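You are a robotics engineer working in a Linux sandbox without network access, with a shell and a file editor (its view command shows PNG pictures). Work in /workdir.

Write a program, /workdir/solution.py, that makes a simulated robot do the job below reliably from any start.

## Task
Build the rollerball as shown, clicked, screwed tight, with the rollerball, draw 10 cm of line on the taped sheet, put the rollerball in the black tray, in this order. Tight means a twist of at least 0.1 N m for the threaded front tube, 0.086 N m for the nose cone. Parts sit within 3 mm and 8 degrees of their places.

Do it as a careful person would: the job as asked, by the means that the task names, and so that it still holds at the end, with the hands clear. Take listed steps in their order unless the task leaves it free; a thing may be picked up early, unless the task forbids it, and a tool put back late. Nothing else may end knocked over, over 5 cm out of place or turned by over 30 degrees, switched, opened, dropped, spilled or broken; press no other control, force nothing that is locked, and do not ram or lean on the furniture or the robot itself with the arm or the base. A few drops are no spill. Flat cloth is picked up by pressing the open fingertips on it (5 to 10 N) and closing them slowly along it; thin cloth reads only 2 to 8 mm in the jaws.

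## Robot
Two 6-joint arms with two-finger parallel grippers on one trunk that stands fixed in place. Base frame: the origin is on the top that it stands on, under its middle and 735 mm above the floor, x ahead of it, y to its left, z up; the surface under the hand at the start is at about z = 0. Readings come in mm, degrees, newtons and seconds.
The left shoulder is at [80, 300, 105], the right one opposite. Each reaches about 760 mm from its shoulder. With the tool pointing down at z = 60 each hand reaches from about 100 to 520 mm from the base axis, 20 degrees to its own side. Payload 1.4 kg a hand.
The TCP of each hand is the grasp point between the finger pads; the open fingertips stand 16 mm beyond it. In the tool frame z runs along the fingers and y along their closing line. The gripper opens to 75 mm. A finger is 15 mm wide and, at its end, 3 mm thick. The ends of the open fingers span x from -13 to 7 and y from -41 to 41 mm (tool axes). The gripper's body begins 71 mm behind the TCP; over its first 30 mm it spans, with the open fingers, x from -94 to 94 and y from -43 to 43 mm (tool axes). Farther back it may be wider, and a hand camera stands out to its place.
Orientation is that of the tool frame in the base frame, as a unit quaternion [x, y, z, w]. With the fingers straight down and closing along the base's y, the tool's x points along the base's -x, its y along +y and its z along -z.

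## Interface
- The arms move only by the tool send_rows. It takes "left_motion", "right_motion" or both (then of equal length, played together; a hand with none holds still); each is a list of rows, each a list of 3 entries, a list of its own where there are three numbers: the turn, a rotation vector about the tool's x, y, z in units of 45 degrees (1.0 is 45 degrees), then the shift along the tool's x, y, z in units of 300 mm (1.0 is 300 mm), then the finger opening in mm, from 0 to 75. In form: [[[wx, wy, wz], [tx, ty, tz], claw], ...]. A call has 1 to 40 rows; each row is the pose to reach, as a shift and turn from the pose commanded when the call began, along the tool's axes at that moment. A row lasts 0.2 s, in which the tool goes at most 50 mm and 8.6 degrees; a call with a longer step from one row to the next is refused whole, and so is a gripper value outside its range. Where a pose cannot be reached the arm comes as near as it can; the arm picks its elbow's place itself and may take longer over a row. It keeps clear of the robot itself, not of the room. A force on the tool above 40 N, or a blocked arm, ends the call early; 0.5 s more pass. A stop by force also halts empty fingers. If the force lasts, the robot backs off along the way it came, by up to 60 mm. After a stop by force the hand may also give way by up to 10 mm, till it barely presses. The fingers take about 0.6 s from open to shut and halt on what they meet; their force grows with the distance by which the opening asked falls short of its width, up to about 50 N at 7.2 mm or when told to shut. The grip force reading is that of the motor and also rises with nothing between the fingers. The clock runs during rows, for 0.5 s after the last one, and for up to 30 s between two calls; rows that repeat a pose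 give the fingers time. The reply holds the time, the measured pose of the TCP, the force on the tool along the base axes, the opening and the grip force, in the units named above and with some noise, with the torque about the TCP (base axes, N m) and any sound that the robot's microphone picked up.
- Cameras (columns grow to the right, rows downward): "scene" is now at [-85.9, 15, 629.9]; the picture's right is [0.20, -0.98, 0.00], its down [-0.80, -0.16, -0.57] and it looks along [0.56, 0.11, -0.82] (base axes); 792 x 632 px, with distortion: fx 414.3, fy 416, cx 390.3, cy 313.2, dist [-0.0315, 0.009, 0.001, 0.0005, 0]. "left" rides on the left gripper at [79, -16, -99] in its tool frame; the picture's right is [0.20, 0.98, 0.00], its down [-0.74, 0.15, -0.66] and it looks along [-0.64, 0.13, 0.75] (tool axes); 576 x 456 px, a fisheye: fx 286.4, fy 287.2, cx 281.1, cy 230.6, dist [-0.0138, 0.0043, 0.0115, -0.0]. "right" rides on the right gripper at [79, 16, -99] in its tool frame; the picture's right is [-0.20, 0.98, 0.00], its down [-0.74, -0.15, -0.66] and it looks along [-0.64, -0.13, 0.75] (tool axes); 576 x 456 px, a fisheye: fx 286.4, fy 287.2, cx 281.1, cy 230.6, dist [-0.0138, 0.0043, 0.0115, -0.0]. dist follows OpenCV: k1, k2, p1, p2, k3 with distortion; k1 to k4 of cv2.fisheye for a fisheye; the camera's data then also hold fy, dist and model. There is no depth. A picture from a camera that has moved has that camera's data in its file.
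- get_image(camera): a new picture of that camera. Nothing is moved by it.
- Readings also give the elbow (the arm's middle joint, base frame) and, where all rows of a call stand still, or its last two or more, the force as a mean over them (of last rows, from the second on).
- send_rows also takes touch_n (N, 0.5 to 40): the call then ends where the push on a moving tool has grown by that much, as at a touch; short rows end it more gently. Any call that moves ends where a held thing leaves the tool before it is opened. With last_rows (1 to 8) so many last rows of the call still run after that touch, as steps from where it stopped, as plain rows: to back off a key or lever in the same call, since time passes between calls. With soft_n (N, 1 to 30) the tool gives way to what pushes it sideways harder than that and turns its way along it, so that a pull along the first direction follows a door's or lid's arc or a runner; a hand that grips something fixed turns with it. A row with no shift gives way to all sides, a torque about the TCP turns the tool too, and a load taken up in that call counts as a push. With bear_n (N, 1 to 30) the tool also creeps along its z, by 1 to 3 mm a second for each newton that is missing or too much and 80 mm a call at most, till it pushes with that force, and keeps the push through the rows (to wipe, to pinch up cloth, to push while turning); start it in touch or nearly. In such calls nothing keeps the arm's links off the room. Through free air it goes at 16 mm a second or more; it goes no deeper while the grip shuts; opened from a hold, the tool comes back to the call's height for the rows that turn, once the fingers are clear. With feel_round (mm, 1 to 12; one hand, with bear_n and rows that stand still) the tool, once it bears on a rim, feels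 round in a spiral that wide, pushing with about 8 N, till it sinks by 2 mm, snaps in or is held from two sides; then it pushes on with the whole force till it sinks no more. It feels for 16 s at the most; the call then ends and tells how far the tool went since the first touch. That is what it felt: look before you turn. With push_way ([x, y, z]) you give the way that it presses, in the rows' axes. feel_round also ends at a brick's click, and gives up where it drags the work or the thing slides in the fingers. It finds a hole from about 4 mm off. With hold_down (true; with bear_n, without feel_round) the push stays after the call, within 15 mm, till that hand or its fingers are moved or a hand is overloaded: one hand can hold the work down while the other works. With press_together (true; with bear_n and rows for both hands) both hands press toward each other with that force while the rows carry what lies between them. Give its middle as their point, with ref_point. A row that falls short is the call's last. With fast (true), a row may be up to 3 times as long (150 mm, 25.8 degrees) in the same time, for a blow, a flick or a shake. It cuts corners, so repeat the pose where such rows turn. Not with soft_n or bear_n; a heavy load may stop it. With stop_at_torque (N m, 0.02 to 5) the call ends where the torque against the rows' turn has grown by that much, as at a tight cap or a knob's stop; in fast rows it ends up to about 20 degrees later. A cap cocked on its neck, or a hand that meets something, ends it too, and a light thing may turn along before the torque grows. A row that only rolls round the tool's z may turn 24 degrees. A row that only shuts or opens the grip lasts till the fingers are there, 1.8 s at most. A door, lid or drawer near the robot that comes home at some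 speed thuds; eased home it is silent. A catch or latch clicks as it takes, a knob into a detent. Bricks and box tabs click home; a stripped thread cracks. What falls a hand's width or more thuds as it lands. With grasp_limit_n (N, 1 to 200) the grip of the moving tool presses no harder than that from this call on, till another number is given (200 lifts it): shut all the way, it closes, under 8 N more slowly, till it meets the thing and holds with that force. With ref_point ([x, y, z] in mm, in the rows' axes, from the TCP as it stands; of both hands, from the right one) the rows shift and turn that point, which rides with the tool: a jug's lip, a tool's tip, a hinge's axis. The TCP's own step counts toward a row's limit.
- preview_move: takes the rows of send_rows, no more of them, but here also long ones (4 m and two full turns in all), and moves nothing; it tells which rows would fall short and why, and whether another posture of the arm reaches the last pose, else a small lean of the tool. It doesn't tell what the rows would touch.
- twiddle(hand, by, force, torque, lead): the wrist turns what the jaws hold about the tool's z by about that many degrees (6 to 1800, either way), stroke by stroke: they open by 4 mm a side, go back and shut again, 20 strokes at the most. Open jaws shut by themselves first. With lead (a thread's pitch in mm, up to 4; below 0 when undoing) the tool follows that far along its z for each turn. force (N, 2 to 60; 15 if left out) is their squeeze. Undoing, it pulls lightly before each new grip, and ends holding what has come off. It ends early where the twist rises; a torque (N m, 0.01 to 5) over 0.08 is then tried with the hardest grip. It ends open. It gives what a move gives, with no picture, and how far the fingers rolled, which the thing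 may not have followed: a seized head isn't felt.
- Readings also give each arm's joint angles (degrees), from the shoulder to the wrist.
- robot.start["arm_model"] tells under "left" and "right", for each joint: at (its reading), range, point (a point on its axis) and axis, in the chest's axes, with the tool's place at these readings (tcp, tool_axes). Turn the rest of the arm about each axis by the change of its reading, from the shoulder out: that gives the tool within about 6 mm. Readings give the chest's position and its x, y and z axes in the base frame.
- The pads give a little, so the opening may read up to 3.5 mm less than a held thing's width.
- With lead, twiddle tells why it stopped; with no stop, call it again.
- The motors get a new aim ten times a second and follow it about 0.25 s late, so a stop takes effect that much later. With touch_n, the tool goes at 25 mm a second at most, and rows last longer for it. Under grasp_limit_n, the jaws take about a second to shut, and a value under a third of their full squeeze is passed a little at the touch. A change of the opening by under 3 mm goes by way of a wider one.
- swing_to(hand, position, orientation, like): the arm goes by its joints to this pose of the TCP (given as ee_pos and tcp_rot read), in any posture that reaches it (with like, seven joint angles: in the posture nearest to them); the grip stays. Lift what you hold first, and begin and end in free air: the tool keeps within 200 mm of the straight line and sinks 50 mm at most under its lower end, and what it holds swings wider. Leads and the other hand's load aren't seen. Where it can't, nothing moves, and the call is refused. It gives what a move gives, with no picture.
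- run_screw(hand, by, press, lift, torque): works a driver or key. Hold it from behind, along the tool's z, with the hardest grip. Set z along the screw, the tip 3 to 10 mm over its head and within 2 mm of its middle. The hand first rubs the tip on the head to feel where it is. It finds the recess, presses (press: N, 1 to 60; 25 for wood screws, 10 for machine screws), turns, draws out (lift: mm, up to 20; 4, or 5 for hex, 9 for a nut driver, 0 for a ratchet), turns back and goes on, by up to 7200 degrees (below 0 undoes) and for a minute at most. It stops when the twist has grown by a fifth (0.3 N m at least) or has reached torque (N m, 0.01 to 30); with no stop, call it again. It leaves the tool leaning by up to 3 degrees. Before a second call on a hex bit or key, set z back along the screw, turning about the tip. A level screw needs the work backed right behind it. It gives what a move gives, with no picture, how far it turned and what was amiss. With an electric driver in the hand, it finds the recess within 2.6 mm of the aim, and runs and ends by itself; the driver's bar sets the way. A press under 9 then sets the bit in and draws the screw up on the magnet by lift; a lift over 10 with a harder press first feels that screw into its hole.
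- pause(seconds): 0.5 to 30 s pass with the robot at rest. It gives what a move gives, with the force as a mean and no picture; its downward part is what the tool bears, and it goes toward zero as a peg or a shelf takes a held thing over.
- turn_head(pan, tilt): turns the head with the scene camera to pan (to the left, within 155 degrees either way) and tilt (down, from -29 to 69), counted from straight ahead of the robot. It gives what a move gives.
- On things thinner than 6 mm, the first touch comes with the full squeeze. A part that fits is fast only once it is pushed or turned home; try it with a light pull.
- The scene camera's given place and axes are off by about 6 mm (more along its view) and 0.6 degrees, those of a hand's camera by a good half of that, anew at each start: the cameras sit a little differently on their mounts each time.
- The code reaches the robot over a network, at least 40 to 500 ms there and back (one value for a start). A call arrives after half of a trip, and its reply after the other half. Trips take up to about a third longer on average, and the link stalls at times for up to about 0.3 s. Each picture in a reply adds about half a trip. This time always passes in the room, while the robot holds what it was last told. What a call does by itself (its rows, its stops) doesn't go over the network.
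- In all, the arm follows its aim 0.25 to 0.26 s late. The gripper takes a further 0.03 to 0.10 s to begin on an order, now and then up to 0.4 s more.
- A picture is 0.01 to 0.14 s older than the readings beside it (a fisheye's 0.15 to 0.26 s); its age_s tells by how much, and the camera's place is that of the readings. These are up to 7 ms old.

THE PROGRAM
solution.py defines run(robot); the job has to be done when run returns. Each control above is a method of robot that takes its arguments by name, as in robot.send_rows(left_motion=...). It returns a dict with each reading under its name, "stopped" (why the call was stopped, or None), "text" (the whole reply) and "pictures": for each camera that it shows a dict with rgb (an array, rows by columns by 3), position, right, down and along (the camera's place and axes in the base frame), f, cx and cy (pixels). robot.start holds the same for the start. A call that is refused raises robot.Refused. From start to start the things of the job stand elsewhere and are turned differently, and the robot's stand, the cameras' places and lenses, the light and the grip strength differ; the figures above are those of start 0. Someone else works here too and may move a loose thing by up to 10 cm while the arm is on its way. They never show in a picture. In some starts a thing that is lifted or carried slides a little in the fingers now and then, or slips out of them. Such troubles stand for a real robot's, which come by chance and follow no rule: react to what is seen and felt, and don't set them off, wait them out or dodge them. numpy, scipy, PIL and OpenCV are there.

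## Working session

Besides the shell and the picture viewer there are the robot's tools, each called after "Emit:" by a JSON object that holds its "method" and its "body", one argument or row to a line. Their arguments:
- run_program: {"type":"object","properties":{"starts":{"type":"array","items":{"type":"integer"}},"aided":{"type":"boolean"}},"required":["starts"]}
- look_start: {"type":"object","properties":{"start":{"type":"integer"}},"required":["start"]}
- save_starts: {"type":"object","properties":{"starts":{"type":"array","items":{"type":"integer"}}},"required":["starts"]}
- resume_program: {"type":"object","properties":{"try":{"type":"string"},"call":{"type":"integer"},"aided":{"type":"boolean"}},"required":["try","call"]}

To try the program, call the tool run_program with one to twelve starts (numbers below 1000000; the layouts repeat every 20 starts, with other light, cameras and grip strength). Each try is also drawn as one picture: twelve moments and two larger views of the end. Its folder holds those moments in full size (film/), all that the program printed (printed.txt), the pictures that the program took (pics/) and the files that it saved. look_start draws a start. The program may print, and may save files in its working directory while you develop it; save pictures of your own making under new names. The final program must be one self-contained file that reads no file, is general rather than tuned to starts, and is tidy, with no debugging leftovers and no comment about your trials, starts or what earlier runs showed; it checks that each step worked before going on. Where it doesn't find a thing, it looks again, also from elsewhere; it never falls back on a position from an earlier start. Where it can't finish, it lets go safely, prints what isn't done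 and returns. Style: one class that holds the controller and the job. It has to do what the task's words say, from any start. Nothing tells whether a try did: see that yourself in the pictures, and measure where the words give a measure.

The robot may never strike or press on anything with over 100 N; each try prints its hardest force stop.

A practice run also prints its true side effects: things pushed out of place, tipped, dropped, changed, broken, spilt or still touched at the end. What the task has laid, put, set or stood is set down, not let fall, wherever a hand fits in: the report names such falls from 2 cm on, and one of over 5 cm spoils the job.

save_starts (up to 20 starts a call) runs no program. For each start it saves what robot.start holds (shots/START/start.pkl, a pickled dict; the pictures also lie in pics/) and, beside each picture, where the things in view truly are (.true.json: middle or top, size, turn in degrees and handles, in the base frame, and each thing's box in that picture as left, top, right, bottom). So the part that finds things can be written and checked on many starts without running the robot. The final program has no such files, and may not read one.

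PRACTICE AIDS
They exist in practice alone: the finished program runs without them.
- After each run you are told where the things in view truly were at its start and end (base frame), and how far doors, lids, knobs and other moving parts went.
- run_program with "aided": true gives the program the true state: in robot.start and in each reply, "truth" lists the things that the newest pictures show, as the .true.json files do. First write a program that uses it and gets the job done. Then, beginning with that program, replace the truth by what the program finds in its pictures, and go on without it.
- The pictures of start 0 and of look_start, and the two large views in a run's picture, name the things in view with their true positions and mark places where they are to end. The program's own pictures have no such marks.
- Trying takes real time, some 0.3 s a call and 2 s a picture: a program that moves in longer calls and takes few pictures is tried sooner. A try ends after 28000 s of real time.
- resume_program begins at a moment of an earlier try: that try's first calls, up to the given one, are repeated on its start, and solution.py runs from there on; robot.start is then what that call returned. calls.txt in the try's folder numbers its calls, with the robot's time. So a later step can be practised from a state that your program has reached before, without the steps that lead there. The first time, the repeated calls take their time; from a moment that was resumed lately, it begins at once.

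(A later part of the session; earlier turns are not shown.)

```bash
cd /workdir/dev; wc -l src/*.py; cat src/00_head.py src/10_geom.py src/20_solids.py src/25_things.py
```

```text
   17 src/00_head.py
  120 src/10_geom.py
  120 src/20_solids.py
   75 src/25_things.py
  161 src/30_vision.py
   56 src/35_search.py
  377 src/40_job.py
  419 src/42_parts.py
  102 src/44_pen.py
   53 src/49_run.py
 1500 total
"""Build the rollerball, draw a line with it and lay it in the tray, all with the left hand.

Lengths are in mm, angles in degrees, poses are 4 x 4 matrices. Things are found by fitting the
edges of simple solids to the pictures. The same fit calibrates the arm and its camera.
"""
from functools import partial
from types import SimpleNamespace as Record

import cv2
import numpy as np
from scipy.ndimage import map_coordinates
from scipy.spatial.transform import Rotation

UP = np.array([0.0, 0.0, 1.0])
JOINTS = [0, 1, 3, 4, 5, 6]  # the readings that belong to real joints


# ---------------------------------------------------------------- poses and the arm

def turn(x=0.0, y=0.0, z=0.0):
    """The rotation matrix of a rotation vector."""
    return cv2.Rodrigues(np.radians([x, y, z]))[0]


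def angles(rotation):
    """The rotation vector of a rotation matrix or a pose."""
    return Rotation.from_matrix(rotation[:3, :3]).as_rotvec(degrees=True)


def pose(place=(0, 0, 0), rotation=None):
    result = np.eye(4)
    result[:3, 3] = place
    if rotation is not None:
        result[:3, :3] = rotation
    return result


def nudge(change):
    """The pose of three shifts and a rotation vector."""
    return pose(change[:3], turn(*change[3:]))


def inverse(frame):
    return pose(-frame[:3, :3].T @ frame[:3, 3], frame[:3, :3].T)


def carry(frame, points):
    return np.asarray(points, float) @ frame[:3, :3].T + frame[:3, 3]


def shifted(frame, shift):
    return pose(shift) @ frame


def turned(frame, rotation, point):
    """A pose after a rotation about a point."""
    return pose(point - rotation @ point, rotation) @ frame


def length(vectors):
    return np.linalg.norm(vectors, axis=-1)


def unit(vectors):
    return vectors / np.maximum(length(vectors)[..., None], 1e-9)


def heading(vector):
    return np.degrees(np.arctan2(vector[1], vector[0]))


def wrapped(angle):
    return (angle + 180) % 360 - 180


def stands(frame):
    return frame[2, 2] > 0.7


def bearing(frame):
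    """The heading of a lying thing's axis, or of a standing thing's x."""
    return heading(frame[:3, 0] if stands(frame) else frame[:3, 2])


def glide(start, goal, stride, swing):
    """The poses that lead straight to a goal in steps no longer than a stride and a swing."""
    shift, rotation = goal[:3, 3] - start[:3, 3], angles(goal @ inverse(start))
    count = int(max(length(shift) / stride, length(rotation) / swing)) + 1
    return [pose(start[:3, 3] + k * shift, turn(*k * rotation) @ start[:3, :3]) for k in np.arange(1, count + 1) / count]


def pointing(yaw, tilt):
    """The tool pointing down, tilted towards the heading yaw, with the closing line level."""
    return turn(z=yaw) @ turn(y=-tilt) @ np.diag([-1.0, 1.0, -1.0])


def arm_of(start):
    model, chest = start['arm_model']['left'], np.array(start['chest position'])
    tool = Rotation.from_matrix(np.array(model['tool_axes']).T).as_matrix()
    return Record(zero=np.array(model['at'])[JOINTS], limits=np.array(model['range'])[JOINTS],
                  points=np.array(model['point'])[JOINTS] + chest,
                  axes=unit(np.array(model['axis'])[JOINTS]), tool=pose(model['tcp'] + chest, tool))


def forward(arm, joints):
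    """The tool's pose at these joint angles, and each joint's axis and a point on it."""
    frame, axes, points = np.eye(4), [], []
    for axis, point, angle in zip(arm.axes, arm.points, joints - arm.zero):
        axes.append(frame[:3, :3] @ axis)
        points.append(carry(frame, point))
        rotation = turn(*axis * angle)
        frame = frame @ pose(point - rotation @ point, rotation)
    return frame @ arm.tool, np.array(axes), np.array(points)


def joints_for(arm, goal, joints, margin=0.0):
    """The joint angles nearest to a goal pose from a first guess, and what is left to go."""
    for _ in range(60):
        tool, axes, points = forward(arm, joints)
        left = np.r_[goal[:3, 3] - tool[:3, 3], 150 * np.radians(angles(goal @ inverse(tool)))]
        if length(left) < 0.005:
            break
        slope = np.vstack([np.cross(axes, tool[:3, 3] - points).T, 150 * axes.T])
        step = np.degrees(np.linalg.solve(slope.T @ slope + 4 * np.eye(6), slope.T @ left))
        step *= min(1.0, 25 / np.abs(step).max())
        joints = np.clip(joints + step, arm.limits[:, 0] + margin, arm.limits[:, 1] - margin)
    return joints, length(left)


def reading_error(arm, joints, offsets, sag):
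    """What takes the tool's pose as read to its true pose: joint offsets and sag under its weight."""
    tool, axes, points = forward(arm, joints)
    weight = tool[:3, 3] - 110 * tool[:3, 2]
    lever = (np.cross(weight - points[1:4], -UP) * axes[1:4]).sum(1) / 100
    return forward(arm, joints + offsets + np.r_[0, sag * lever, 0, 0])[0] @ inverse(tool)


# ---------------------------------------------------------------- solids
# A solid has edges(eye): points on its edges as seen from there, with their directions;
# distance(points): about how far points lie outside it; and a bounding sphere (middle, reach).

def segment(a, b, step=1.5):
    a, b = np.asarray(a, float), np.asarray(b, float)
    count = max(1, int(length(b - a) / step))
    along = (np.arange(count)[:, None] + 0.5) / count
    return np.hstack([a + along * (b - a), np.tile(unit(b - a), (count, 1))])


def circle(z, radius, step=1.5):
    angle = np.linspace(0, 2 * np.pi, max(10, int(2 * np.pi * radius / step)), endpoint=False)
    cos, sin = np.cos(angle), np.sin(angle)
    return np.stack([radius * cos, radius * sin, z + 0 * cos, -sin, cos, 0 * cos], 1)


def lathe(outside, bore=0.0, rims=None, step=1.5):
    """A turned part. outside: (height, radius) from the bottom up; rims: the circles that show."""
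    heights, radii = np.array(outside, float).T
    if rims is None:
        rims = list(outside) + ([(heights[-1], bore)] if bore else [])

    def edges(eye):
        found = [circle(z, radius, step) for z, radius in rims]
        for (z0, r0), (z1, r1) in zip(outside, outside[1:]):
            if z1 - z0 < 2:
                continue
            cosine = (r0 + (r1 - r0) * (eye[2] - z0) / (z1 - z0)) / max(length(eye[:2]), 1e-6)
            for side in (-1, 1) if abs(cosine) < 1 else ():
                angle = np.arctan2(eye[1], eye[0]) + side * np.arccos(cosine)
                out = np.array([np.cos(angle), np.sin(angle), 0])
                found.append(segment(r0 * out + z0 * UP, r1 * out + z1 * UP, step))
        return np.vstack(found)

    def distance(points):
        z, radius = points[..., 2], np.hypot(points[..., 0], points[..., 1])
        return np.maximum.reduce([heights[0] - z, z - heights[-1],
                                  radius - np.interp(z, heights, radii), (bore or -1) - radius])

    return Record(edges=edges, distance=distance, middle=UP * (heights[0] + heights[-1]) / 2,
                  reach=np.hypot(np.ptp(heights) / 2, radii.max()))


def prism(corners, low, high, step=1.5, inset=0.0, upright=False, foot=False, wall=np.inf):
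    """An upright prism over a convex, anticlockwise outline; hollow if it has a wall's thickness.

    Its top edges show, less an inset at the corners; if asked, its upright and foot edges too.
    """
    corners = np.c_[corners, np.zeros(len(corners))]
    sides = unit(np.roll(corners, -1, 0) - corners)
    normals = np.cross(sides, UP)
    found = [segment(a + inset * side + z * UP, b - inset * side + z * UP, step)
             for a, b, side in zip(corners, np.roll(corners, -1, 0), sides) for z in (high, low)[:1 + foot]]
    if upright:
        found += [segment(a + low * UP, a + high * UP, step) for a in corners]

    def distance(points):
        beside = (points @ normals.T - (corners * normals).sum(1)).max(-1)
        return np.maximum.reduce([low - points[..., 2], points[..., 2] - high, beside, -beside - wall])

    middle = corners.mean(0)
    return Record(edges=lambda eye: np.vstack(found), distance=distance, middle=middle + UP * (low + high) / 2,
                  reach=np.hypot((high - low) / 2, length(corners - middle).max()))


def rectangle(size):
    return np.array([(1, 1), (-1, 1), (-1, -1), (1, -1)]) * np.array(size) / 2


def joined(*pieces):
    """One solid of several, each given with its shift."""
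    pieces = [(solid, np.array(shift, float)) for solid, shift in pieces]
    middles = np.array([solid.middle + shift for solid, shift in pieces])
    middle = (middles.min(0) + middles.max(0)) / 2
    return Record(
        edges=lambda eye: np.vstack([solid.edges(eye - shift) + np.r_[shift, 0, 0, 0] for solid, shift in pieces]),
        distance=lambda points: np.min([solid.distance(points - shift) for solid, shift in pieces], 0),
        middle=middle, reach=max(length(m - middle) + solid.reach for m, (solid, _) in zip(middles, pieces)))


def finger_width(z):
    """Where a finger's front edge is, along the tool's x, and how thick the finger is there."""
    return np.interp(z, (-66, -33, 2, 16), (-90, -50, -17.5, -4.4)), np.interp(z, (-55.7, -11.5, 15), (25.9, 7.35, 2.8))


def fingers(gap):
    """The fingers at an opening, and the gripper's body, in the tool's frame."""
    back = np.array([(6.5, 2.8, 15.0), (6.75, 7.35, -11.5), (6.6, 25.9, -55.7)])
    front = np.array([(-4.4, 0.0, 16.0), (-17.5, 0.2, 2.3), (-50.0, 2.5, -33.2)])

    def edges(eye):
        found = []
        for side in (-1, 1):
            for line in (back, front) if side * eye[1] < gap / 2 - 6 else (back,):
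                line = (line + [0, gap / 2, 0]) * [1, side, 1]
                found += [segment(a + (b - a) / 8, b - (b - a) / 8, 2) for a, b in zip(line, line[1:])]
            found.append(segment((7, side * (gap / 2 + 0.6), 14.7), (7, side * (gap / 2 + 1.2), 14.7), 0.19))
        return np.vstack(found)

    def distance(points):
        x, out, z = points[..., 0], np.abs(points[..., 1]) - gap / 2, points[..., 2]
        edge, thickness = finger_width(z)
        return np.minimum(np.maximum.reduce([z - 15.5, x - 6.6, edge - x, -out, out - thickness]),
                          np.maximum.reduce([z + 62, x - 28, -94 - x, out - 30]))

    return Record(edges=edges, distance=distance, middle=np.array([-20, 0, -40.0]), reach=100.0)


def hand_balls(gap):
    """Balls (x, y, z, radius) that cover the fingers, the gripper and its camera with room to spare."""
    balls = [(x, y, -86, 20) for x in (-79, -50, -20, 5) for y in (-28, 0, 28)]
    balls += [(79, -16, -99, 23), (45, -8, -95, 18), (-43, 0, -135, 40)]
    for z in (15, 10, 4, -4, -14, -25, -36, -47, -58):
        edge, thickness = finger_width(z)
        balls += [(x, side * (gap / 2 + out), z, min(1 + (15 - z) / 5, 5)) for side in (-1, 1)
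                  for x in np.linspace(edge, 6.5, int(3 - edge / 8)) for out in (0, thickness)]
    return np.array(balls)


# ---------------------------------------------------------------- the things of the job

SHEET_SIZE, BOARD_SIZE, TRAY_SIZE = (176, 125, 0.1), (170, 95, 26), (243, 53, 12)
SHEET = prism(rectangle(SHEET_SIZE[:2]), 0, SHEET_SIZE[2], step=3, inset=22)
BOARD = prism(rectangle(BOARD_SIZE[:2]), 0, BOARD_SIZE[2], step=3, inset=3, upright=True, foot=True)
TRAY = prism(rectangle(TRAY_SIZE[:2]), 0, TRAY_SIZE[2], step=3, inset=12, wall=3)
SCREW_HEAD = lathe([(6.7, 3.85), (8.05, 3.85)], rims=[(8.05, 3.85)])
HOLDER = joined((prism(rectangle((48.5, 74.5)), 0, 6.7, step=2, inset=1), (0, 0, 0)),
                (lathe([(6.7, 20.75), (33.1, 20.75)], step=2), (0, 0, 0)),
                (SCREW_HEAD, (0, 30, 0)), (SCREW_HEAD, (0, -30, 0)))
HEXAGON = [10.39 * turn(z=angle)[:2, 0] for angle in range(0, 360, 60)]
BARREL = joined((prism(HEXAGON, 0, 75, upright=True, foot=True), (0, 0, 0)),
                (lathe([(75, 7.2), (91, 7.2)], 5.55, rims=[(91, 7.2), (91, 5.55)], step=1), (0, 0, 0)))
BARREL_FOOT, BARREL_LENGTH, PEN_LENGTH = 8, 91, 155


def part(name, colour, outside, bore, place, peg, grip, tilt, mouth, seat, stop=None, turns=0, rims=None, rest=90):
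    """A part of the pen.

    colour: its tones beside the table's; rest: its tilt when it lies.
    place: where it stands, in the board's frame; peg: the radius of the peg there.
    grip: how far up it the fingertips hold it; tilt: the hand's tilt to it that reaches over the pen.
    Heights along the pen: its lower end meets the rim that it must pass at mouth, is let go at stop
    and ends at seat. The threads have a lead of 1 mm.
    """
    heights, radii = np.array(outside, float).T
    skin = [circle(z, np.interp(z, heights, radii)) for z in np.linspace(0.2, 0.75, 4) * heights[-1]]
    skin += [circle(heights[-1], (radii[-1] + bore) / 2, 0.5)] * bool(bore)
    return Record(name=name, colour=colour, solid=lathe(outside, bore, rims, step=1), skin=np.vstack(skin),
                  side=np.c_[radii, 0 * radii, heights], height=heights[-1], radius=radii.max(), rest=rest, place=place,
                  peg=peg, grip=grip, tilt=tilt, mouth=mouth, stop=stop or seat + turns, seat=seat, turns=turns)


GREEN = (-0.7, -0.19, 0.49)
PARTS = [
    part('ink refill', (-0.1, 0.1, 0), [(0, 2.3), (9, 2.3), (9.01, 3), (100, 3), (104, 1.2), (124, 1.2), (125, 0.4)], 0,
         (-66, 26, 5), peg=0, grip=76, tilt=15, mouth=91, seat=30, rims=[(0, 2.3), (9.01, 3)]),
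    part('brass weight', (-0.1, 0.7, 0.15), [(0, 4.8), (20, 4.8)], 3.2,
         (66, -26, 26), peg=2.7, grip=15, tilt=13, mouth=155, seat=70, stop=82),
    part('red band', (-0.55, 0.96, -0.38), [(0, 10.3), (6, 10.3)], 7.5,
         (-66, -26, 26), peg=6.8, grip=3.5, tilt=10, mouth=91, seat=75),
    part('threaded front tube', GREEN, [(0, 10.3), (12, 10.3), (13.5, 5.1), (51, 5.1)], 3.4,
         (-22, 26, 26), peg=6.5, grip=5.5, tilt=12, mouth=155, seat=81, turns=4, rest=97),
    part('black grip sleeve', (-0.8, 0, 0), [(0, 9.5), (26, 9.5)], 5.5,
         (22, 26, 26), peg=4.8, grip=12, tilt=12, mouth=132, seat=94),
    part('white ring', (0.35, 0.1, 0), [(0, 8.8), (5, 8.8)], 5.5,
         (-22, -26, 26), peg=4.8, grip=3.3, tilt=10, mouth=132, seat=120),
    part('nose cone', (-0.35, 0.2, -0.03), [(0, 8.8), (8, 8.8), (25, 2.7)], 1.3,
         (22, -26, 26), peg=4.5, grip=4.5, tilt=12, mouth=155, seat=124.5, turns=4.5,
         rims=[(0, 8.8), (25, 2.7), (25, 1.3)], rest=106),
]
REFILL = PARTS[0]
PEGS = joined(*((lathe([(0, part.peg), (10, part.peg)]), part.place) for part in PARTS if part.peg))
PEN = Record(name='rollerball', colour=GREEN, skin=np.vstack([circle(z, 10.4) for z in range(10, 75, 10)]),
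             solid=joined((BARREL, (0, 0, 0)), *((part.solid, part.seat * UP) for part in PARTS)),
             side=np.array([(9.7, 0, 0)]), height=PEN_LENGTH, radius=10.4, rest=90, grip=54)

WALL = 330  # how far the arm may go from the holder, along its plate, towards the side wall
LEAFLET = 262  # likewise ahead of the holder, towards the foot of the leaflet, which leans back
TIPS = np.array([0.5, 0, 14])  # where the fingertips hold a standing part, in the tool's frame
PADS = np.array([0, 0, 8.0])  # where the pads hold the pen or a lying part
WRIST = np.array([-43, 0, -166.0])  # where the wrist's axes meet
HEADROOM = 178  # the height at which the hand passes over the standing pen
TRIES = 5  # how often a step is tried
STROKE = 122  # the length that is drawn
TIGHT = 0.21  # the twist, as read with the wrist's friction in it, that is safely tight for both threads
JOINT_SLACK = 0.2  # by how much a joint may be off its calibration
CALIBRATION = {'offsets': (np.zeros(6), (0.01, 1.5, 1.5, 1.5, 1.5, 1.5)), 'sag': (np.full(3, 0.2), 0.3),
               'mount': (np.zeros(6), (3, 3, 3, 0.3, 0.3, 0.3))}
CALIBRATION_VIEWS = [  # over what, how far short of it, how high, yaw and tilt of the tool, opening
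    ('sheet', 20, 150, 0, 5, 75), ('sheet', 20, 110, -75, 0, 50), ('sheet', 0, 110, -90, -25, 25),
    ('sheet', 20, 130, 70, 0, 25), ('holder', 70, 160, 30, 30, 50), ('holder', 0, 160, 70, 0, 75),
    ('holder', 0, 160, -70, 0, 20), ('holder', 0, 160, 0, 0, 35), ('holder', 0, 200, 0, 12, 20)]
```

```bash
cd /workdir/dev; cat src/30_vision.py
```

```text
# ---------------------------------------------------------------- pictures

def to_pixels(lens, points):
    """Where points in the camera's frame show in its picture."""
    k, x, y, z = lens['dist'], points[..., 0], points[..., 1], points[..., 2]
    if lens['model'] == 'fisheye':
        off = np.maximum(np.hypot(x, y), 1e-9)
        angle = np.arctan2(off, z)
        a2 = angle * angle
        scale = angle * (1 + a2 * (k[0] + a2 * (k[1] + a2 * (k[2] + a2 * k[3])))) / off
        u, v = x * scale, y * scale
    else:
        a, b = x / np.maximum(z, 1), y / np.maximum(z, 1)
        r2 = np.minimum(a * a + b * b, 3)
        scale = 1 + r2 * (k[0] + r2 * (k[1] + r2 * k[4]))
        u = a * scale + 2 * k[2] * a * b + k[3] * (r2 + 2 * a * a)
        v = b * scale + 2 * k[3] * a * b + k[2] * (r2 + 2 * b * b)
    return np.stack([lens['f'] * u + lens['cx'], lens['fy'] * v + lens['cy']], -1)


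def to_rays(lens, pixels):
    """The directions of a fisheye's pixels in the camera's frame."""
    k = lens['dist']
    flat = (np.asarray(pixels, float) - [lens['cx'], lens['cy']]) / [lens['f'], lens['fy']]
    angle = off = length(flat)
    for _ in range(6):
        a2 = angle * angle
        angle = off / (1 + a2 * (k[0] + a2 * (k[1] + a2 * (k[2] + a2 * k[3]))))
    return np.concatenate([unit(flat) * np.sin(angle)[..., None], np.cos(angle)[..., None]], -1)


def camera_of(picture):
    axes = np.array([picture['right'], picture['down'], picture['along']]).T
    return pose(picture['position'], Rotation.from_matrix(axes).as_matrix())


def sample(image, pixels):
    """An image's values between its pixels."""
    where = [pixels[..., 1], pixels[..., 0]]
    if image.ndim == 2:
        return map_coordinates(image, where, order=1, mode='nearest')
    return np.stack([map_coordinates(plane, where, order=1, mode='nearest') for plane in np.moveaxis(image, 2, 0)], -1)


def in_picture(shot, pixels):
    """Which pixels lie well within a shot and within the round rim of its lens."""
    lens, size = shot.lens, np.array(shot.image.shape[1::-1])
    return ((pixels > 3) & (pixels < size - 4)).all(-1) & (length(pixels - (lens['cx'], lens['cy'])) < 1.04 * lens['f'])


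def edge_maps(image):
    """For eight directions, how clearly each pixel lies on an edge across that direction (0 to 1)."""
    smooth = cv2.GaussianBlur(255 * (image / 255) ** 0.7, (0, 0), 0.7)
    dx, dy = cv2.Sobel(smooth, -1, 1, 0, scale=0.125), cv2.Sobel(smooth, -1, 0, 1, scale=0.125)
    slopes = np.array([length(dx * np.cos(a) + dy * np.sin(a)) for a in np.arange(8) * np.pi / 8])
    clear = np.maximum(slopes - np.roll(slopes, 4, 0), 0)
    return (clear / (clear + 9)).astype(np.float32)


def hidden(points, solid, frame, margin):
    """Which points in the camera's frame lie behind a solid."""
    rays, distance = unit(points), length(points)
    middle = carry(frame, solid.middle)
    near = length(np.cross(rays, middle)) < solid.reach + margin + 1
    depths = (rays[near] @ middle)[:, None] + np.arange(-solid.reach, solid.reach, 1.0)
    inside = solid.distance(carry(inverse(frame), rays[near, None] * depths[..., None])) < margin
    result = np.zeros(len(points), bool)
    result[near] = (inside & (depths < distance[near, None] - 0.7) & (depths > 20)).any(1)
    return result


def outline(shot, solid, frame, blockers=(), edges=None):
    """The points on a solid's edges, or on other lines given, that show in a shot, with pixels and normals.

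    frame takes the solid to the camera's frame; blockers are (solid, frame, margin) likewise.
    """
    edges = solid.edges(inverse(frame)[:3, 3]) if edges is None else edges
    edges = edges[in_picture(shot, to_pixels(shot.lens, carry(frame, edges[:, :3])))]
    for blocker in ((solid, frame, -0.25), *blockers):
        edges = edges[~hidden(carry(frame, edges[:, :3]), *blocker)]
    pixels = to_pixels(shot.lens, carry(frame, edges[:, :3]))
    along = unit(to_pixels(shot.lens, carry(frame, edges[:, :3] + 0.1 * edges[:, 3:])) - pixels)
    return Record(points=edges[:, :3], pixels=pixels, normals=along[:, ::-1] * [1, -1])


def match_scores(shot, line, radius):
    """How well an outline fits the shot's edges at each whole shift of up to radius pixels."""
    if shot.maps is None:
        shot.maps = np.pad(edge_maps(shot.image), ((0, 0), (80, 80), (80, 80)))
    bins = np.round(np.arctan2(line.normals[:, 1], line.normals[:, 0]) * 8 / np.pi).astype(int) % 8
    total = np.zeros((2 * radius + 1, 2 * radius + 1), np.float32)
    for k, (u, v) in zip(bins, np.round(line.pixels).astype(int) + 80):
        total += shot.maps[k, v - radius:v + radius + 1, u - radius:u + radius + 1]
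    return total / max(len(bins), 1)


def match(shot, line, radius):
    """The best shift of an outline, with a slight preference for small ones, and its score."""
    scores = match_scores(shot, line, radius)
    steps = np.arange(-radius, radius + 1)
    weighted = scores * (1 - 0.12 * (steps[:, None] ** 2 + steps ** 2) / radius ** 2)
    v, u = np.unravel_index(weighted.argmax(), scores.shape)
    return np.array([u - radius, v - radius]), float(scores[v, u])


def trace(image, line, reach, shift=(0, 0), least=10):
    """The edge points found across an outline, within reach pixels of it."""
    steps = np.arange(-reach - 1.5, reach + 1.51, 0.5)
    start = line.pixels + shift
    across = start[:, None] + line.normals[:, None] * steps[:, None]
    along = (line.normals[:, ::-1] * [1, -1])[:, None]
    values = sum(sample(image, across + k * along) for k in (-1, 0, 1)) / 3
    slope = length(values[:, 4:] - values[:, :-4])
    steps, rows = steps[2:-2], np.arange(len(start))
    peak = np.clip((slope * np.exp(-0.7 * (steps / reach) ** 2)).argmax(1), 1, len(steps) - 2)
    for _ in range(2):
        peak = np.clip(peak + np.argmax([slope[rows, peak + k] for k in (-1, 0, 1)], 0) - 1, 1, len(steps) - 2)
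    before, top, after = (slope[rows, peak + k] for k in (-1, 0, 1))
    offset = steps[peak] + 0.25 * (before - after) / np.minimum(before - 2 * top + after, -1e-6)
    good = (top > least) & (top >= before) & (top >= after)
    return Record(points=line.points[good], normals=line.normals[good],
                  pixels=(start + line.normals * offset[:, None])[good])


def misfit(lens, found, frame):
    return ((to_pixels(lens, carry(frame, found.points)) - found.pixels) * found.normals).sum(1)


def adjust(values, priors, views, tolerance, rounds=3):
    """Change named values so that the solids' edges come to lie on the edges found.

    priors maps the names to be changed to (mean, spread). Each view has a lens, the names it
    depends on, frames(values) with the solids' poses in its camera, and found, their edges.
    """
    spans, size = {}, 0
    for name, (mean, _) in priors.items():
        spans[name] = np.arange(size, size + len(mean))
        size += len(mean)
    means = np.concatenate([mean for mean, _ in priors.values()])
    weights = np.concatenate([np.broadcast_to(spread, len(mean)) for mean, spread in priors.values()]) ** -2.0

    def misfits(view, trial):
        frames = view.frames(trial)
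        return np.concatenate([misfit(view.lens, found, frames[name]) for name, found in view.found.items()])

    for _ in range(rounds):
        now = np.concatenate([values[name] for name in priors])
        normal, pull = np.diag(weights), weights * (now - means)
        for view in views:
            names = [name for name in view.names if name in priors]
            left = misfits(view, values)
            slope = np.array([(misfits(view, {**values, name: values[name] + step}) - left) * 1000
                              for name in names for step in np.eye(len(values[name])) / 1000])
            trust = slope / (1 + (left / tolerance) ** 2) / max(tolerance, 0.7) ** 2
            which = np.concatenate([spans[name] for name in names])
            normal[np.ix_(which, which)] += trust @ slope.T
            pull[which] += trust @ left
        now = now - np.linalg.solve(normal, pull)
        values.update({name: now[span] for name, span in spans.items()})
```

```bash
cd /workdir/dev; cat src/35_search.py
```

```text
def best_rectangle(feature, shown, allowed, size, step):
    """The rectangle, with its middle in an allowed cell, in which a feature stands out most on all sides.

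    Tells by how much it stands out, its cell and its heading.
    """
    best, side = (0.0, np.zeros(2), 0.0), int(length(np.array(shown.shape)))
    planes = np.stack([feature * shown, shown], -1).astype(np.float32)
    rows, columns = (int(extent / step / 2) for extent in size[:2])
    for yaw in range(0, 180, 3):
        warp = cv2.getRotationMatrix2D((shown.shape[1] / 2, shown.shape[0] / 2), -yaw, 1)
        warp[:, 2] += (side - np.array(shown.shape[::-1])) / 2
        upright = cv2.warpAffine(planes, warp, (side, side))
        contrasts = []
        for axis, half, strip in ((0, rows, (2 * columns - 1, 5)), (1, columns, (5, 2 * rows - 1))):
            total, cover = np.moveaxis(cv2.blur(upright, strip), -1, 0)
            mean = np.where(cover > 0.3, total / np.maximum(cover, 0.3), np.nan)
            contrasts += [np.roll(mean, way * (half - 3), axis) - np.roll(mean, way * (half + 3), axis)
                          for way in (-1, 1)]
        contrasts = np.nan_to_num(contrasts, nan=0.05)
        score = (contrasts.mean(0) + contrasts.min(0)) / 2 * cv2.warpAffine(allowed.astype(np.uint8), warp, (side, side))
        if score.max() > best[0]:
            row, column = np.unravel_index(score.argmax(), score.shape)
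            best = score.max(), (cv2.invertAffineTransform(warp) @ [column, row, 1])[::-1], yaw
    return best


def tones(colours, table):
    """How bright, how red and how green colours are beside the table's, as logarithms."""
    red, green, blue = np.moveaxis(np.log((colours + 8) / (table + 8)), -1, 0)
    return Record(light=(red + green + blue) / 3, warm=red - blue, green=green - (red + blue) / 2)


def strangeness(tone, thing):
    """How far tones are from a thing's colour, in usual spreads."""
    return length((np.stack([tone.light, tone.warm, tone.green], -1) - thing.colour) / (0.5, 0.3, 0.12))


def clutter(shot, pixels):
    """How full of edges a shot is just around some pixels (0 to 1)."""
    hull = cv2.convexHull(np.round(pixels).astype(np.int32) + 80)
    ring = np.zeros(shot.maps.shape[1:], np.uint8)
    cv2.polylines(ring, [hull], True, 1, 22)
    cv2.polylines(ring, [hull], True, 0, 8)
    cv2.fillConvexPoly(ring, hull, 0)
    return shot.maps[:, ring > 0].max(0).mean()


def patches(tone, shown):
    """The patches of cells whose colour stands out from their surroundings, as masks."""
    planes = np.clip(128 + np.dstack([60 * tone.light, 80 * tone.warm, 160 * tone.green]), 0, 255).astype(np.uint8)
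    odd = length(cv2.GaussianBlur(planes.astype(np.float32), (0, 0), 0.8) - cv2.medianBlur(planes, 41)) > 13
    odd = cv2.morphologyEx((odd & shown).astype(np.uint8), cv2.MORPH_CLOSE, np.ones((3, 3)))
    count, labels, stats, _ = cv2.connectedComponentsWithStats(odd)
    return [labels == k for k in range(1, count) if stats[k, 4] > 18]
```

```bash
cd /workdir/dev; cat src/40_job.py
```

```text
# ---------------------------------------------------------------- the job

class Job:
    def __init__(self, robot):
        self.robot = robot
        self.arm = arm_of(robot.start)
        self.sounds = ''
        self.note(robot.start)
        self.opening = 75.0
        self.mount = inverse(self.read) @ camera_of(robot.start['pictures']['left'])
        self.values = {'offsets': np.zeros(6), 'sag': np.zeros(3), 'mount': np.zeros(6)}
        self.slack = np.zeros(6)
        self.bodies = {}
        self.built = []
        self.load = None  # the thing that the hand carries
        self.free_lanes = [0, -25, 25, -45, 45]  # how far beside the sheet's middle lines may be drawn
        self.headroom = HEADROOM
        self.table = 0.0
        self.misses = []  # where the thing in hand was expected and not found
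        self.first_looks = iter([(250, 130), (220, 280), (220, 0), (330, 200), (160, 200), (300, 40)] * 2)
        self.caution = 0  # the extra room that the arm keeps after a trouble

    # ------------------------------------------------------------ moving

    def note(self, reply):
        self.reply = reply
        self.read = pose(reply['left_ee_pos'], Rotation.from_quat(reply['left_tcp_rot']).as_matrix())
        self.joints = np.array(reply['left_joint angles'])[JOINTS]
        self.gap = reply['left_finger_gap']
        self.sounds += reply.get('heard') or ''

    def error(self, joints):
        return reading_error(self.arm, joints, self.values['offsets'] + self.slack, self.values['sag'])

    def tool(self):
        """The tool's true pose, as far as it is known."""
        return self.error(self.joints) @ self.read

    def azimuth(self, point):
        return heading(point[:2] - self.arm.points[0, :2])

    def posture(self, goal):
        """The joint angles for a pose of the tool, or None if it is out of reach."""
        azimuth = self.azimuth(goal[:3, 3])
        roll = wrapped(heading(goal[:3, 1]) - 90 - azimuth)
        joints = np.array([-azimuth, 10, 100, 60, 90, np.clip(roll, -110, 110)])
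        for _ in range(2):
            joints, short = joints_for(self.arm, inverse(self.error(joints)) @ goal, joints, margin=1.5)
        return joints if short < 0.5 else None

    def leaning(self, goal, pivot=TIPS):
        """A pose, tilted outwards about a point of the tool as far as the arm needs to reach it."""
        point = carry(goal, pivot)
        for extra in range(0, 60, 2):
            result = turned(goal, turn(*turn(z=self.azimuth(point)) @ [0, -extra, 0]), point)
            if self.posture(result) is not None:
                return result
        return goal

    def to_bounds(self, points):
        """How far points are from the side wall and the leaflet."""
        holder = self.frame('holder')
        ahead, left = ((points - holder[:3, 3]) @ holder[:3, :2] * np.sign(holder[0, 0])).T
        return np.minimum(WALL - left, LEAFLET + 0.3 * points[..., 2] - ahead)

    def room(self, goal, spared=()):
        """How much room the arm has at a pose: to itself, the table, the bounds and all things not spared."""
        joints = self.posture(goal)
        if joints is None:
            return -np.inf
        tool, _, (foot, shoulder, elbow, _, wrist, _) = forward(self.arm, joints)
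        camera = carry(tool, self.mount[:3, 3])
        to_itself = min(length(np.linspace(shoulder, elbow, 30) - camera).min() - 74,
                        length(foot + 40 * UP - camera) - 84, length((carry(tool, WRIST) - foot)[:2]) - 112)
        balls = hand_balls(self.opening)
        points = np.vstack([carry(goal, balls[:, :3]), carry(self.error(joints), [wrist, elbow])])
        gaps = [points[:, 2] - self.table, self.to_bounds(points)]
        gaps += [body.solid.distance(carry(inverse(self.local(name)), points))
                 for name, body in self.bodies.items() if not body.held and name not in spared]
        radii = np.r_[balls[:, 3], 55, 72]
        return min(to_itself - self.caution, (np.min(gaps, 0) - radii - self.caution * (radii > 10)).min())

    def choose(self, options, plan, spared=()):
        """The first option whose poses, plan(option), leave the arm room; or else the least tight."""
        best, most = None, -8 - self.caution
        for option in options:
            room = np.inf
            for goal in plan(option):
                room = min(room, self.room(goal, spared)) if room > most else room
            if room > 0:
                return option
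            if room > most:
                best, most = option, room
        if best is None:
            raise RuntimeError('the arm has no room for a step')
        return best

    def command(self, steps, **options):
        """Send poses, given as seen from the tool, as rows."""
        rows = [[(angles(step) / 45).tolist(), (step[:3, 3] / 300).tolist(), self.opening] for step in steps]
        try:
            self.note(self.robot.send_rows(left_motion=rows, **options))
        except self.robot.Refused as refusal:
            raise RuntimeError(f'a move was refused ({refusal})') from refusal
        if self.load and self.gap < 1.5:
            thing, self.load = self.load, None
            self.expect(thing, self.frame(thing.name))
            raise RuntimeError(f'the {thing.name} slipped from the fingers')

    def send(self, poses, **options):
        """Lead the tool through true poses and let it come to rest. Tells if an option stopped it."""
        steps, joints, start = [np.eye(4)], self.joints, self.read
        for goal in poses:
            joints = joints_for(self.arm, inverse(self.error(joints)) @ goal, joints)[0]
            steps += glide(steps[-1], inverse(self.error(joints) @ start) @ goal, 48, 8.4)
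        self.command(steps[1:] + steps[-1:], **options)
        stopped = self.reply['stopped']
        if stopped and not options:
            ahead = [inverse(self.read) @ start @ step for step in steps]
            reached = np.argmin([length(step[:3, 3]) + 3 * length(angles(step)) for step in ahead])
            self.command(glide(np.eye(4), ahead[max(reached - 2, 0)], 30, 7))
            raise RuntimeError(f'a move was {stopped}')
        return bool(stopped)

    def move(self, goal, stride=30, **options):
        """Go straight to a pose."""
        return self.send(glide(self.tool(), goal, stride, 7), **options)

    def settle(self, goal, tolerance=0.7):
        """Go straight to a pose, and make up for what the soft joints fall short."""
        for _ in range(5):
            off = carry(goal, TIPS) - carry(self.tool(), TIPS)
            if max(length(off[:2]), abs(off[2]) / 1.5, length(angles(goal @ inverse(self.tool()))) / 2) < tolerance:
                return
            self.move(goal)
            if length(self.reply['left_contact_force']) > 7:
                break
        if length(carry(goal, TIPS) - carry(self.tool(), TIPS)) > 6 + tolerance:
            raise RuntimeError('the hand did not get to its place')

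    def travel(self, goal):
        """Go to a pose through free air, turning the joints evenly."""
        end = self.posture(goal)
        if end is None:
            raise RuntimeError('a place is out of reach')
        count = int(np.abs(end - self.joints).sum() / 4) + 2
        path = [self.error(joints) @ forward(self.arm, joints)[0]
                for joints in np.linspace(self.joints, end, count)]
        poses, last = [], self.tool()
        for here, ahead in zip(path, path[1:]):
            if length(ahead[:3, 3] - last[:3, 3]) > 38 or length(angles(ahead @ inverse(last))) > 7.5:
                poses.append(last := here)
        poses.append(goal)
        for first in range(0, len(poses), 22):
            self.send(poses[first:first + 22])

    def lifted(self, goal):
        """A pose, raised until the whole hand passes over everything on the table."""
        balls = hand_balls(self.gap)
        lowest = (carry(goal, balls[:, :3])[:, 2] - balls[:, 3]).min()
        return self.leaning(shifted(goal, max(0, self.headroom - lowest) * UP))

    def rise(self):
        goal = self.lifted(self.tool())
        if goal[2, 3] > self.tool()[2, 3] + 6:
            self.move(goal)

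    def fly(self, goal):
        """Go to a pose over everything on the table, and come down to it from above."""
        self.rise()
        self.travel(self.lifted(goal))
        self.settle(self.leaning(goal), 3)

    def lower(self, goal, pivot=TIPS, touch=6, stage=12):
        """Feel down to a pose in stages, until it is reached or something is in the way."""
        lowest, stalls = np.inf, 0
        height = (carry(self.tool(), pivot) - carry(goal, pivot))[2]
        while stalls < 2 and height > 0.7:
            stopped = self.move(self.leaning(shifted(goal, max(0, height - stage) * UP), pivot), touch_n=touch)
            height = (carry(self.tool(), pivot) - carry(goal, pivot))[2]
            stalls = stalls + (1 if stopped else 0.5) if height > lowest - 0.5 else int(stopped)
            lowest = min(lowest, height)

    def set_fingers(self, opening, force=200):
        self.opening, self.load = float(opening), None
        for _ in range(2):
            self.command([np.eye(4)] * 3, grasp_limit_n=force)
            if not self.reply['stopped']:
                break

    # ------------------------------------------------------------ seeing

    def look(self):
        picture = self.robot.get_image(camera='left')['pictures']['left']
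        shot = Record(name=object(), lens=picture, image=picture['rgb'].astype(np.float32), maps=None,
                      read=self.read, joints=self.joints, gap=self.gap)
        self.values[shot.name] = self.slack
        self.place('fingers', fingers(shot.gap), np.eye(4), 0, held=True)
        return shot

    def place(self, name, solid, anchor, spread, held=False, margin=0.8):
        """Say where a thing is thought to be, and how sure that is along and about its own axes."""
        self.values[name] = np.zeros(6)
        self.bodies[name] = Record(solid=solid, anchor=anchor, spread=np.maximum(spread, np.full(6, 0.01)),
                                   held=held, margin=margin)

    def local(self, name, values=None):
        """A thing's pose in the base's frame, or in the tool's if it is held."""
        return self.bodies[name].anchor @ nudge((values or self.values)[name])

    def frame(self, name):
        return self.tool() @ self.local(name) if self.bodies[name].held else self.local(name)

    def eye(self, values):
        """The camera's pose in the tool's frame."""
        return self.mount @ nudge(values['mount'])

    def camera(self, shot, values):
        error = reading_error(self.arm, shot.joints, values['offsets'] + values[shot.name], values['sag'])
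        return error @ shot.read @ self.eye(values)

    def frames(self, shot, names, values):
        """The poses of things in a shot's camera."""
        hand, world = inverse(self.eye(values)), inverse(self.camera(shot, values))
        return {name: (hand if self.bodies[name].held else world) @ self.local(name, values) for name in names}

    def outline(self, shot, name, edges=None):
        self.bodies['fingers'].solid = fingers(shot.gap)
        frames = self.frames(shot, self.bodies, self.values)
        blockers = [(body.solid, frames[other], body.margin) for other, body in self.bodies.items()
                    if other not in (name, 'sheet', 'tray')]
        return outline(shot, self.bodies[name].solid, frames[name], blockers, edges)

    def fit(self, shots, names, radius=0, calibrate=False, steady=False):
        """Fit things to shots, from up to radius pixels off. Tells which share of each one's edges fits."""
        priors = {} if steady else {shot.name: (np.zeros(6), JOINT_SLACK) for shot in shots}
        priors.update({name: (np.zeros(6), self.bodies[name].spread) for name in names if name != 'fingers'})
        if calibrate:
            priors.update(CALIBRATION)
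        for reach in (7, 4, 2, 1.5) if calibrate and radius else (3, 2, 1.5):
            views = []
            for shot in shots:
                lines = {name: self.outline(shot, name) for name in names}
                found = {name: trace(shot.image, line, reach, match(shot, line, radius)[0] if radius else (0, 0))
                         for name, line in lines.items()}
                views.append(Record(lens=shot.lens, found=found, names=[shot.name, *names, *CALIBRATION],
                                    frames=lambda values, shot=shot: self.frames(shot, names, values)))
            adjust(self.values, priors, views, reach / 3)
            radius = 0
        self.slack = self.values[shots[-1].name]
        frames = views[-1].frames(self.values)
        return {name: (np.abs(misfit(shot.lens, found[name], frames[name])) < 0.7).sum()
                / max(len(lines[name].points), 15) for name in names}

    def best_of(self, shot, name, frames, radius):
        """Move a thing to that one of several poses whose outline fits a shot best. Tells how well."""
        body, scores = self.bodies[name], []
        self.values[name] = np.zeros(6)
        for body.anchor in frames:
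            line = self.outline(shot, name)
            scores.append(match(shot, line, radius)[1] * (len(line.points) > 25))
        body.anchor = frames[np.argmax(scores)]
        return max(scores)

    def from_above(self, shot, height, step, covers=()):
        """A level grid at a height over the table, its tones in a shot and where the shot shows it."""
        camera = self.camera(shot, self.values)
        xs, ys = np.arange(60, 600, step), np.arange(-380, 380, step) + camera[1, 3]
        grid = np.stack(np.broadcast_arrays(xs[:, None], ys, self.table + height), -1)
        pixels = to_pixels(shot.lens, carry(inverse(camera), grid))
        shown = in_picture(shot, pixels) & (sample(self.free_view(shot, covers), pixels / 4) > 0.99)
        colours = sample(shot.image, pixels)
        self.table_colour = np.median(colours[shown & (length(grid[..., :2] - camera[:2, 3]) < 300)], 0)
        return grid, tones(colours, self.table_colour), shown

    def free_view(self, shot, covers):
        """Where a shot, at a quarter of its size, is free of the hand, its load and other covers."""
        rows, columns = shot.image.shape[:2]
        rays = to_rays(shot.lens, np.moveaxis(np.mgrid[:rows:4, :columns:4][::-1], 0, -1))
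        free = rays[..., 2] > 0.4
        for name, frame in self.frames(shot, self.bodies, self.values).items():
            if self.bodies[name].held or name in covers:
                free[free] = ~hidden(1000 * rays[free], self.bodies[name].solid, frame, 1.5)
        return free.astype(np.float32)

    def spot_rectangle(self, shot, size, colour, reach):
        """The pose of a flat thing of a size and a colour, within reach of the arm's foot, or None."""
        grid, tone, shown = self.from_above(shot, size[2], 3.0)
        allowed = length(grid[..., :2] - self.arm.points[0, :2]) < reach
        score, cell, yaw = best_rectangle(colour(tone), shown, allowed, size, 3.0)
        return pose((*grid[0, 0, :2] + 3 * cell, self.table), turn(z=yaw)) if score > 0.1 else None

    def register(self, shot, landmarks=('sheet', 'holder')):
        """Correct the arm's pose in a shot by landmarks, if they show well in it."""
        slack = self.slack
        names = [name for name in landmarks if len(self.outline(shot, name).points) > 40]
        if names and min(self.fit([shot], names, radius=16).values()) < 0.4:
            self.slack = self.values[shot.name] = slack

    def lookouts(self, places):
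        """Shots from high over one place after another, where the arm has room."""
        known = 'holder' in self.bodies
        for x, y in places:
            goal = self.leaning(pose((x, y, 196), pointing(min(self.azimuth((x, y)), 20), 8)))
            if known and self.room(goal, self.bodies) < -self.caution:
                continue
            self.rise()
            self.travel(goal)
            shot = self.look()
            if known:
                self.register(shot)
            yield shot

    def spot_sheet(self, shot):
        """Look for the white sheet. Tells if it was found."""
        frame = self.spot_rectangle(shot, SHEET_SIZE, lambda tone: np.clip(tone.light, -0.1, 0.6), 450)
        if frame is None:
            return False
        self.place('sheet', SHEET, frame, (30, 30, 1.5, 0, 0, 10))
        return self.fit([shot], ['sheet', 'fingers'], radius=22, calibrate=True)['sheet'] > 0.5

    def spot_holder(self, shot):
        """Look for the green barrel in its holder. Tells if it was found."""
        grid, tone, shown = self.from_above(shot, 65, 1.5)
        _, _, stats, middles = cv2.connectedComponentsWithStats(((tone.green > 0.22) & shown).astype(np.uint8))
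        frames = [pose((*grid[0, 0, :2] + 1.5 * middles[k, ::-1], self.frame('sheet')[2, 3]), turn(z=yaw))
                  for k in np.argsort(-stats[:, 4])[1:5] if stats[k, 4] > 80 for yaw in range(0, 180, 10)]
        if frames:
            self.place('holder', HOLDER, frames[0], (30, 30, 1.5, 0, 0, 10), margin=0.3)
            self.best_of(shot, 'holder', frames, 14)
            if self.fit([shot], ['holder'], radius=14)['holder'] > 0.4:
                return True
            del self.bodies['holder']
        return False

    def stand_pen(self):
        """The pen as built so far stands in its holder, where it can lean a little."""
        lean = self.values[PEN.name] if self.built else np.zeros(6)
        solid = joined((BARREL, (0, 0, 0)), *((part.solid, part.seat * UP) for part in self.built))
        self.place(PEN.name, solid, self.frame('holder') @ pose(BARREL_FOOT * UP), (0.4, 0.4, 0.2, 1, 1, 4))
        self.values[PEN.name] = lean

    def fix(self, name):
        """From now on a thing is taken to stay where it was found."""
        body = self.bodies[name]
        self.place(name, body.solid, self.frame(name), 0, margin=body.margin)

    def calibrate(self):
        """Find the sheet and the barrel, and learn the arm's errors by looking at them from all round."""
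        self.values.update(offsets=np.zeros(6), sag=np.zeros(3), mount=np.zeros(6))
        self.bodies, self.slack = {}, np.zeros(6)
        first = next((shot for shot in self.lookouts(self.first_looks) if self.spot_sheet(shot)), None)
        if first is None:
            raise RuntimeError('the taped sheet was not found')
        around = self.frame('sheet')[:2, 3] + np.array([(-20, 100), (-60, 160), (40, 160), (-60, 0), (0, -80)])
        if not self.spot_holder(first) and not any(self.spot_holder(shot) for shot in self.lookouts(around)):
            raise RuntimeError('the barrel was not found')
        shots, names = [first], ['sheet', 'holder', 'fingers']
        for name, back, height, yaw, tilt, opening in CALIBRATION_VIEWS:
            point = self.frame(name)[:3, 3]
            yaw += self.azimuth(point)
            self.opening = float(opening)
            views = [self.leaning(pose(point + turn(z=yaw) @ [-back * k, 0, height], pointing(yaw, tilt * k)))
                     for k in (1, 0.8, 0.6, 0.4, 0)]
            self.travel(self.choose(views, lambda view: [view], self.bodies))
            self.slack = np.zeros(6)
            self.stand_pen()
            shot = self.look()
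            if self.fit([shot], names, radius=22, calibrate=True)[name] > 0.4:
                shots.append(shot)
            self.fit(shots, names, calibrate=True)
        if len(shots) < len(CALIBRATION_VIEWS) - 1:
            raise RuntimeError('the pictures of the sheet and the barrel do not agree')
        self.fix('sheet')
        self.fix('holder')
        self.stand_pen()
        self.table = self.frame('holder')[2, 3]
```

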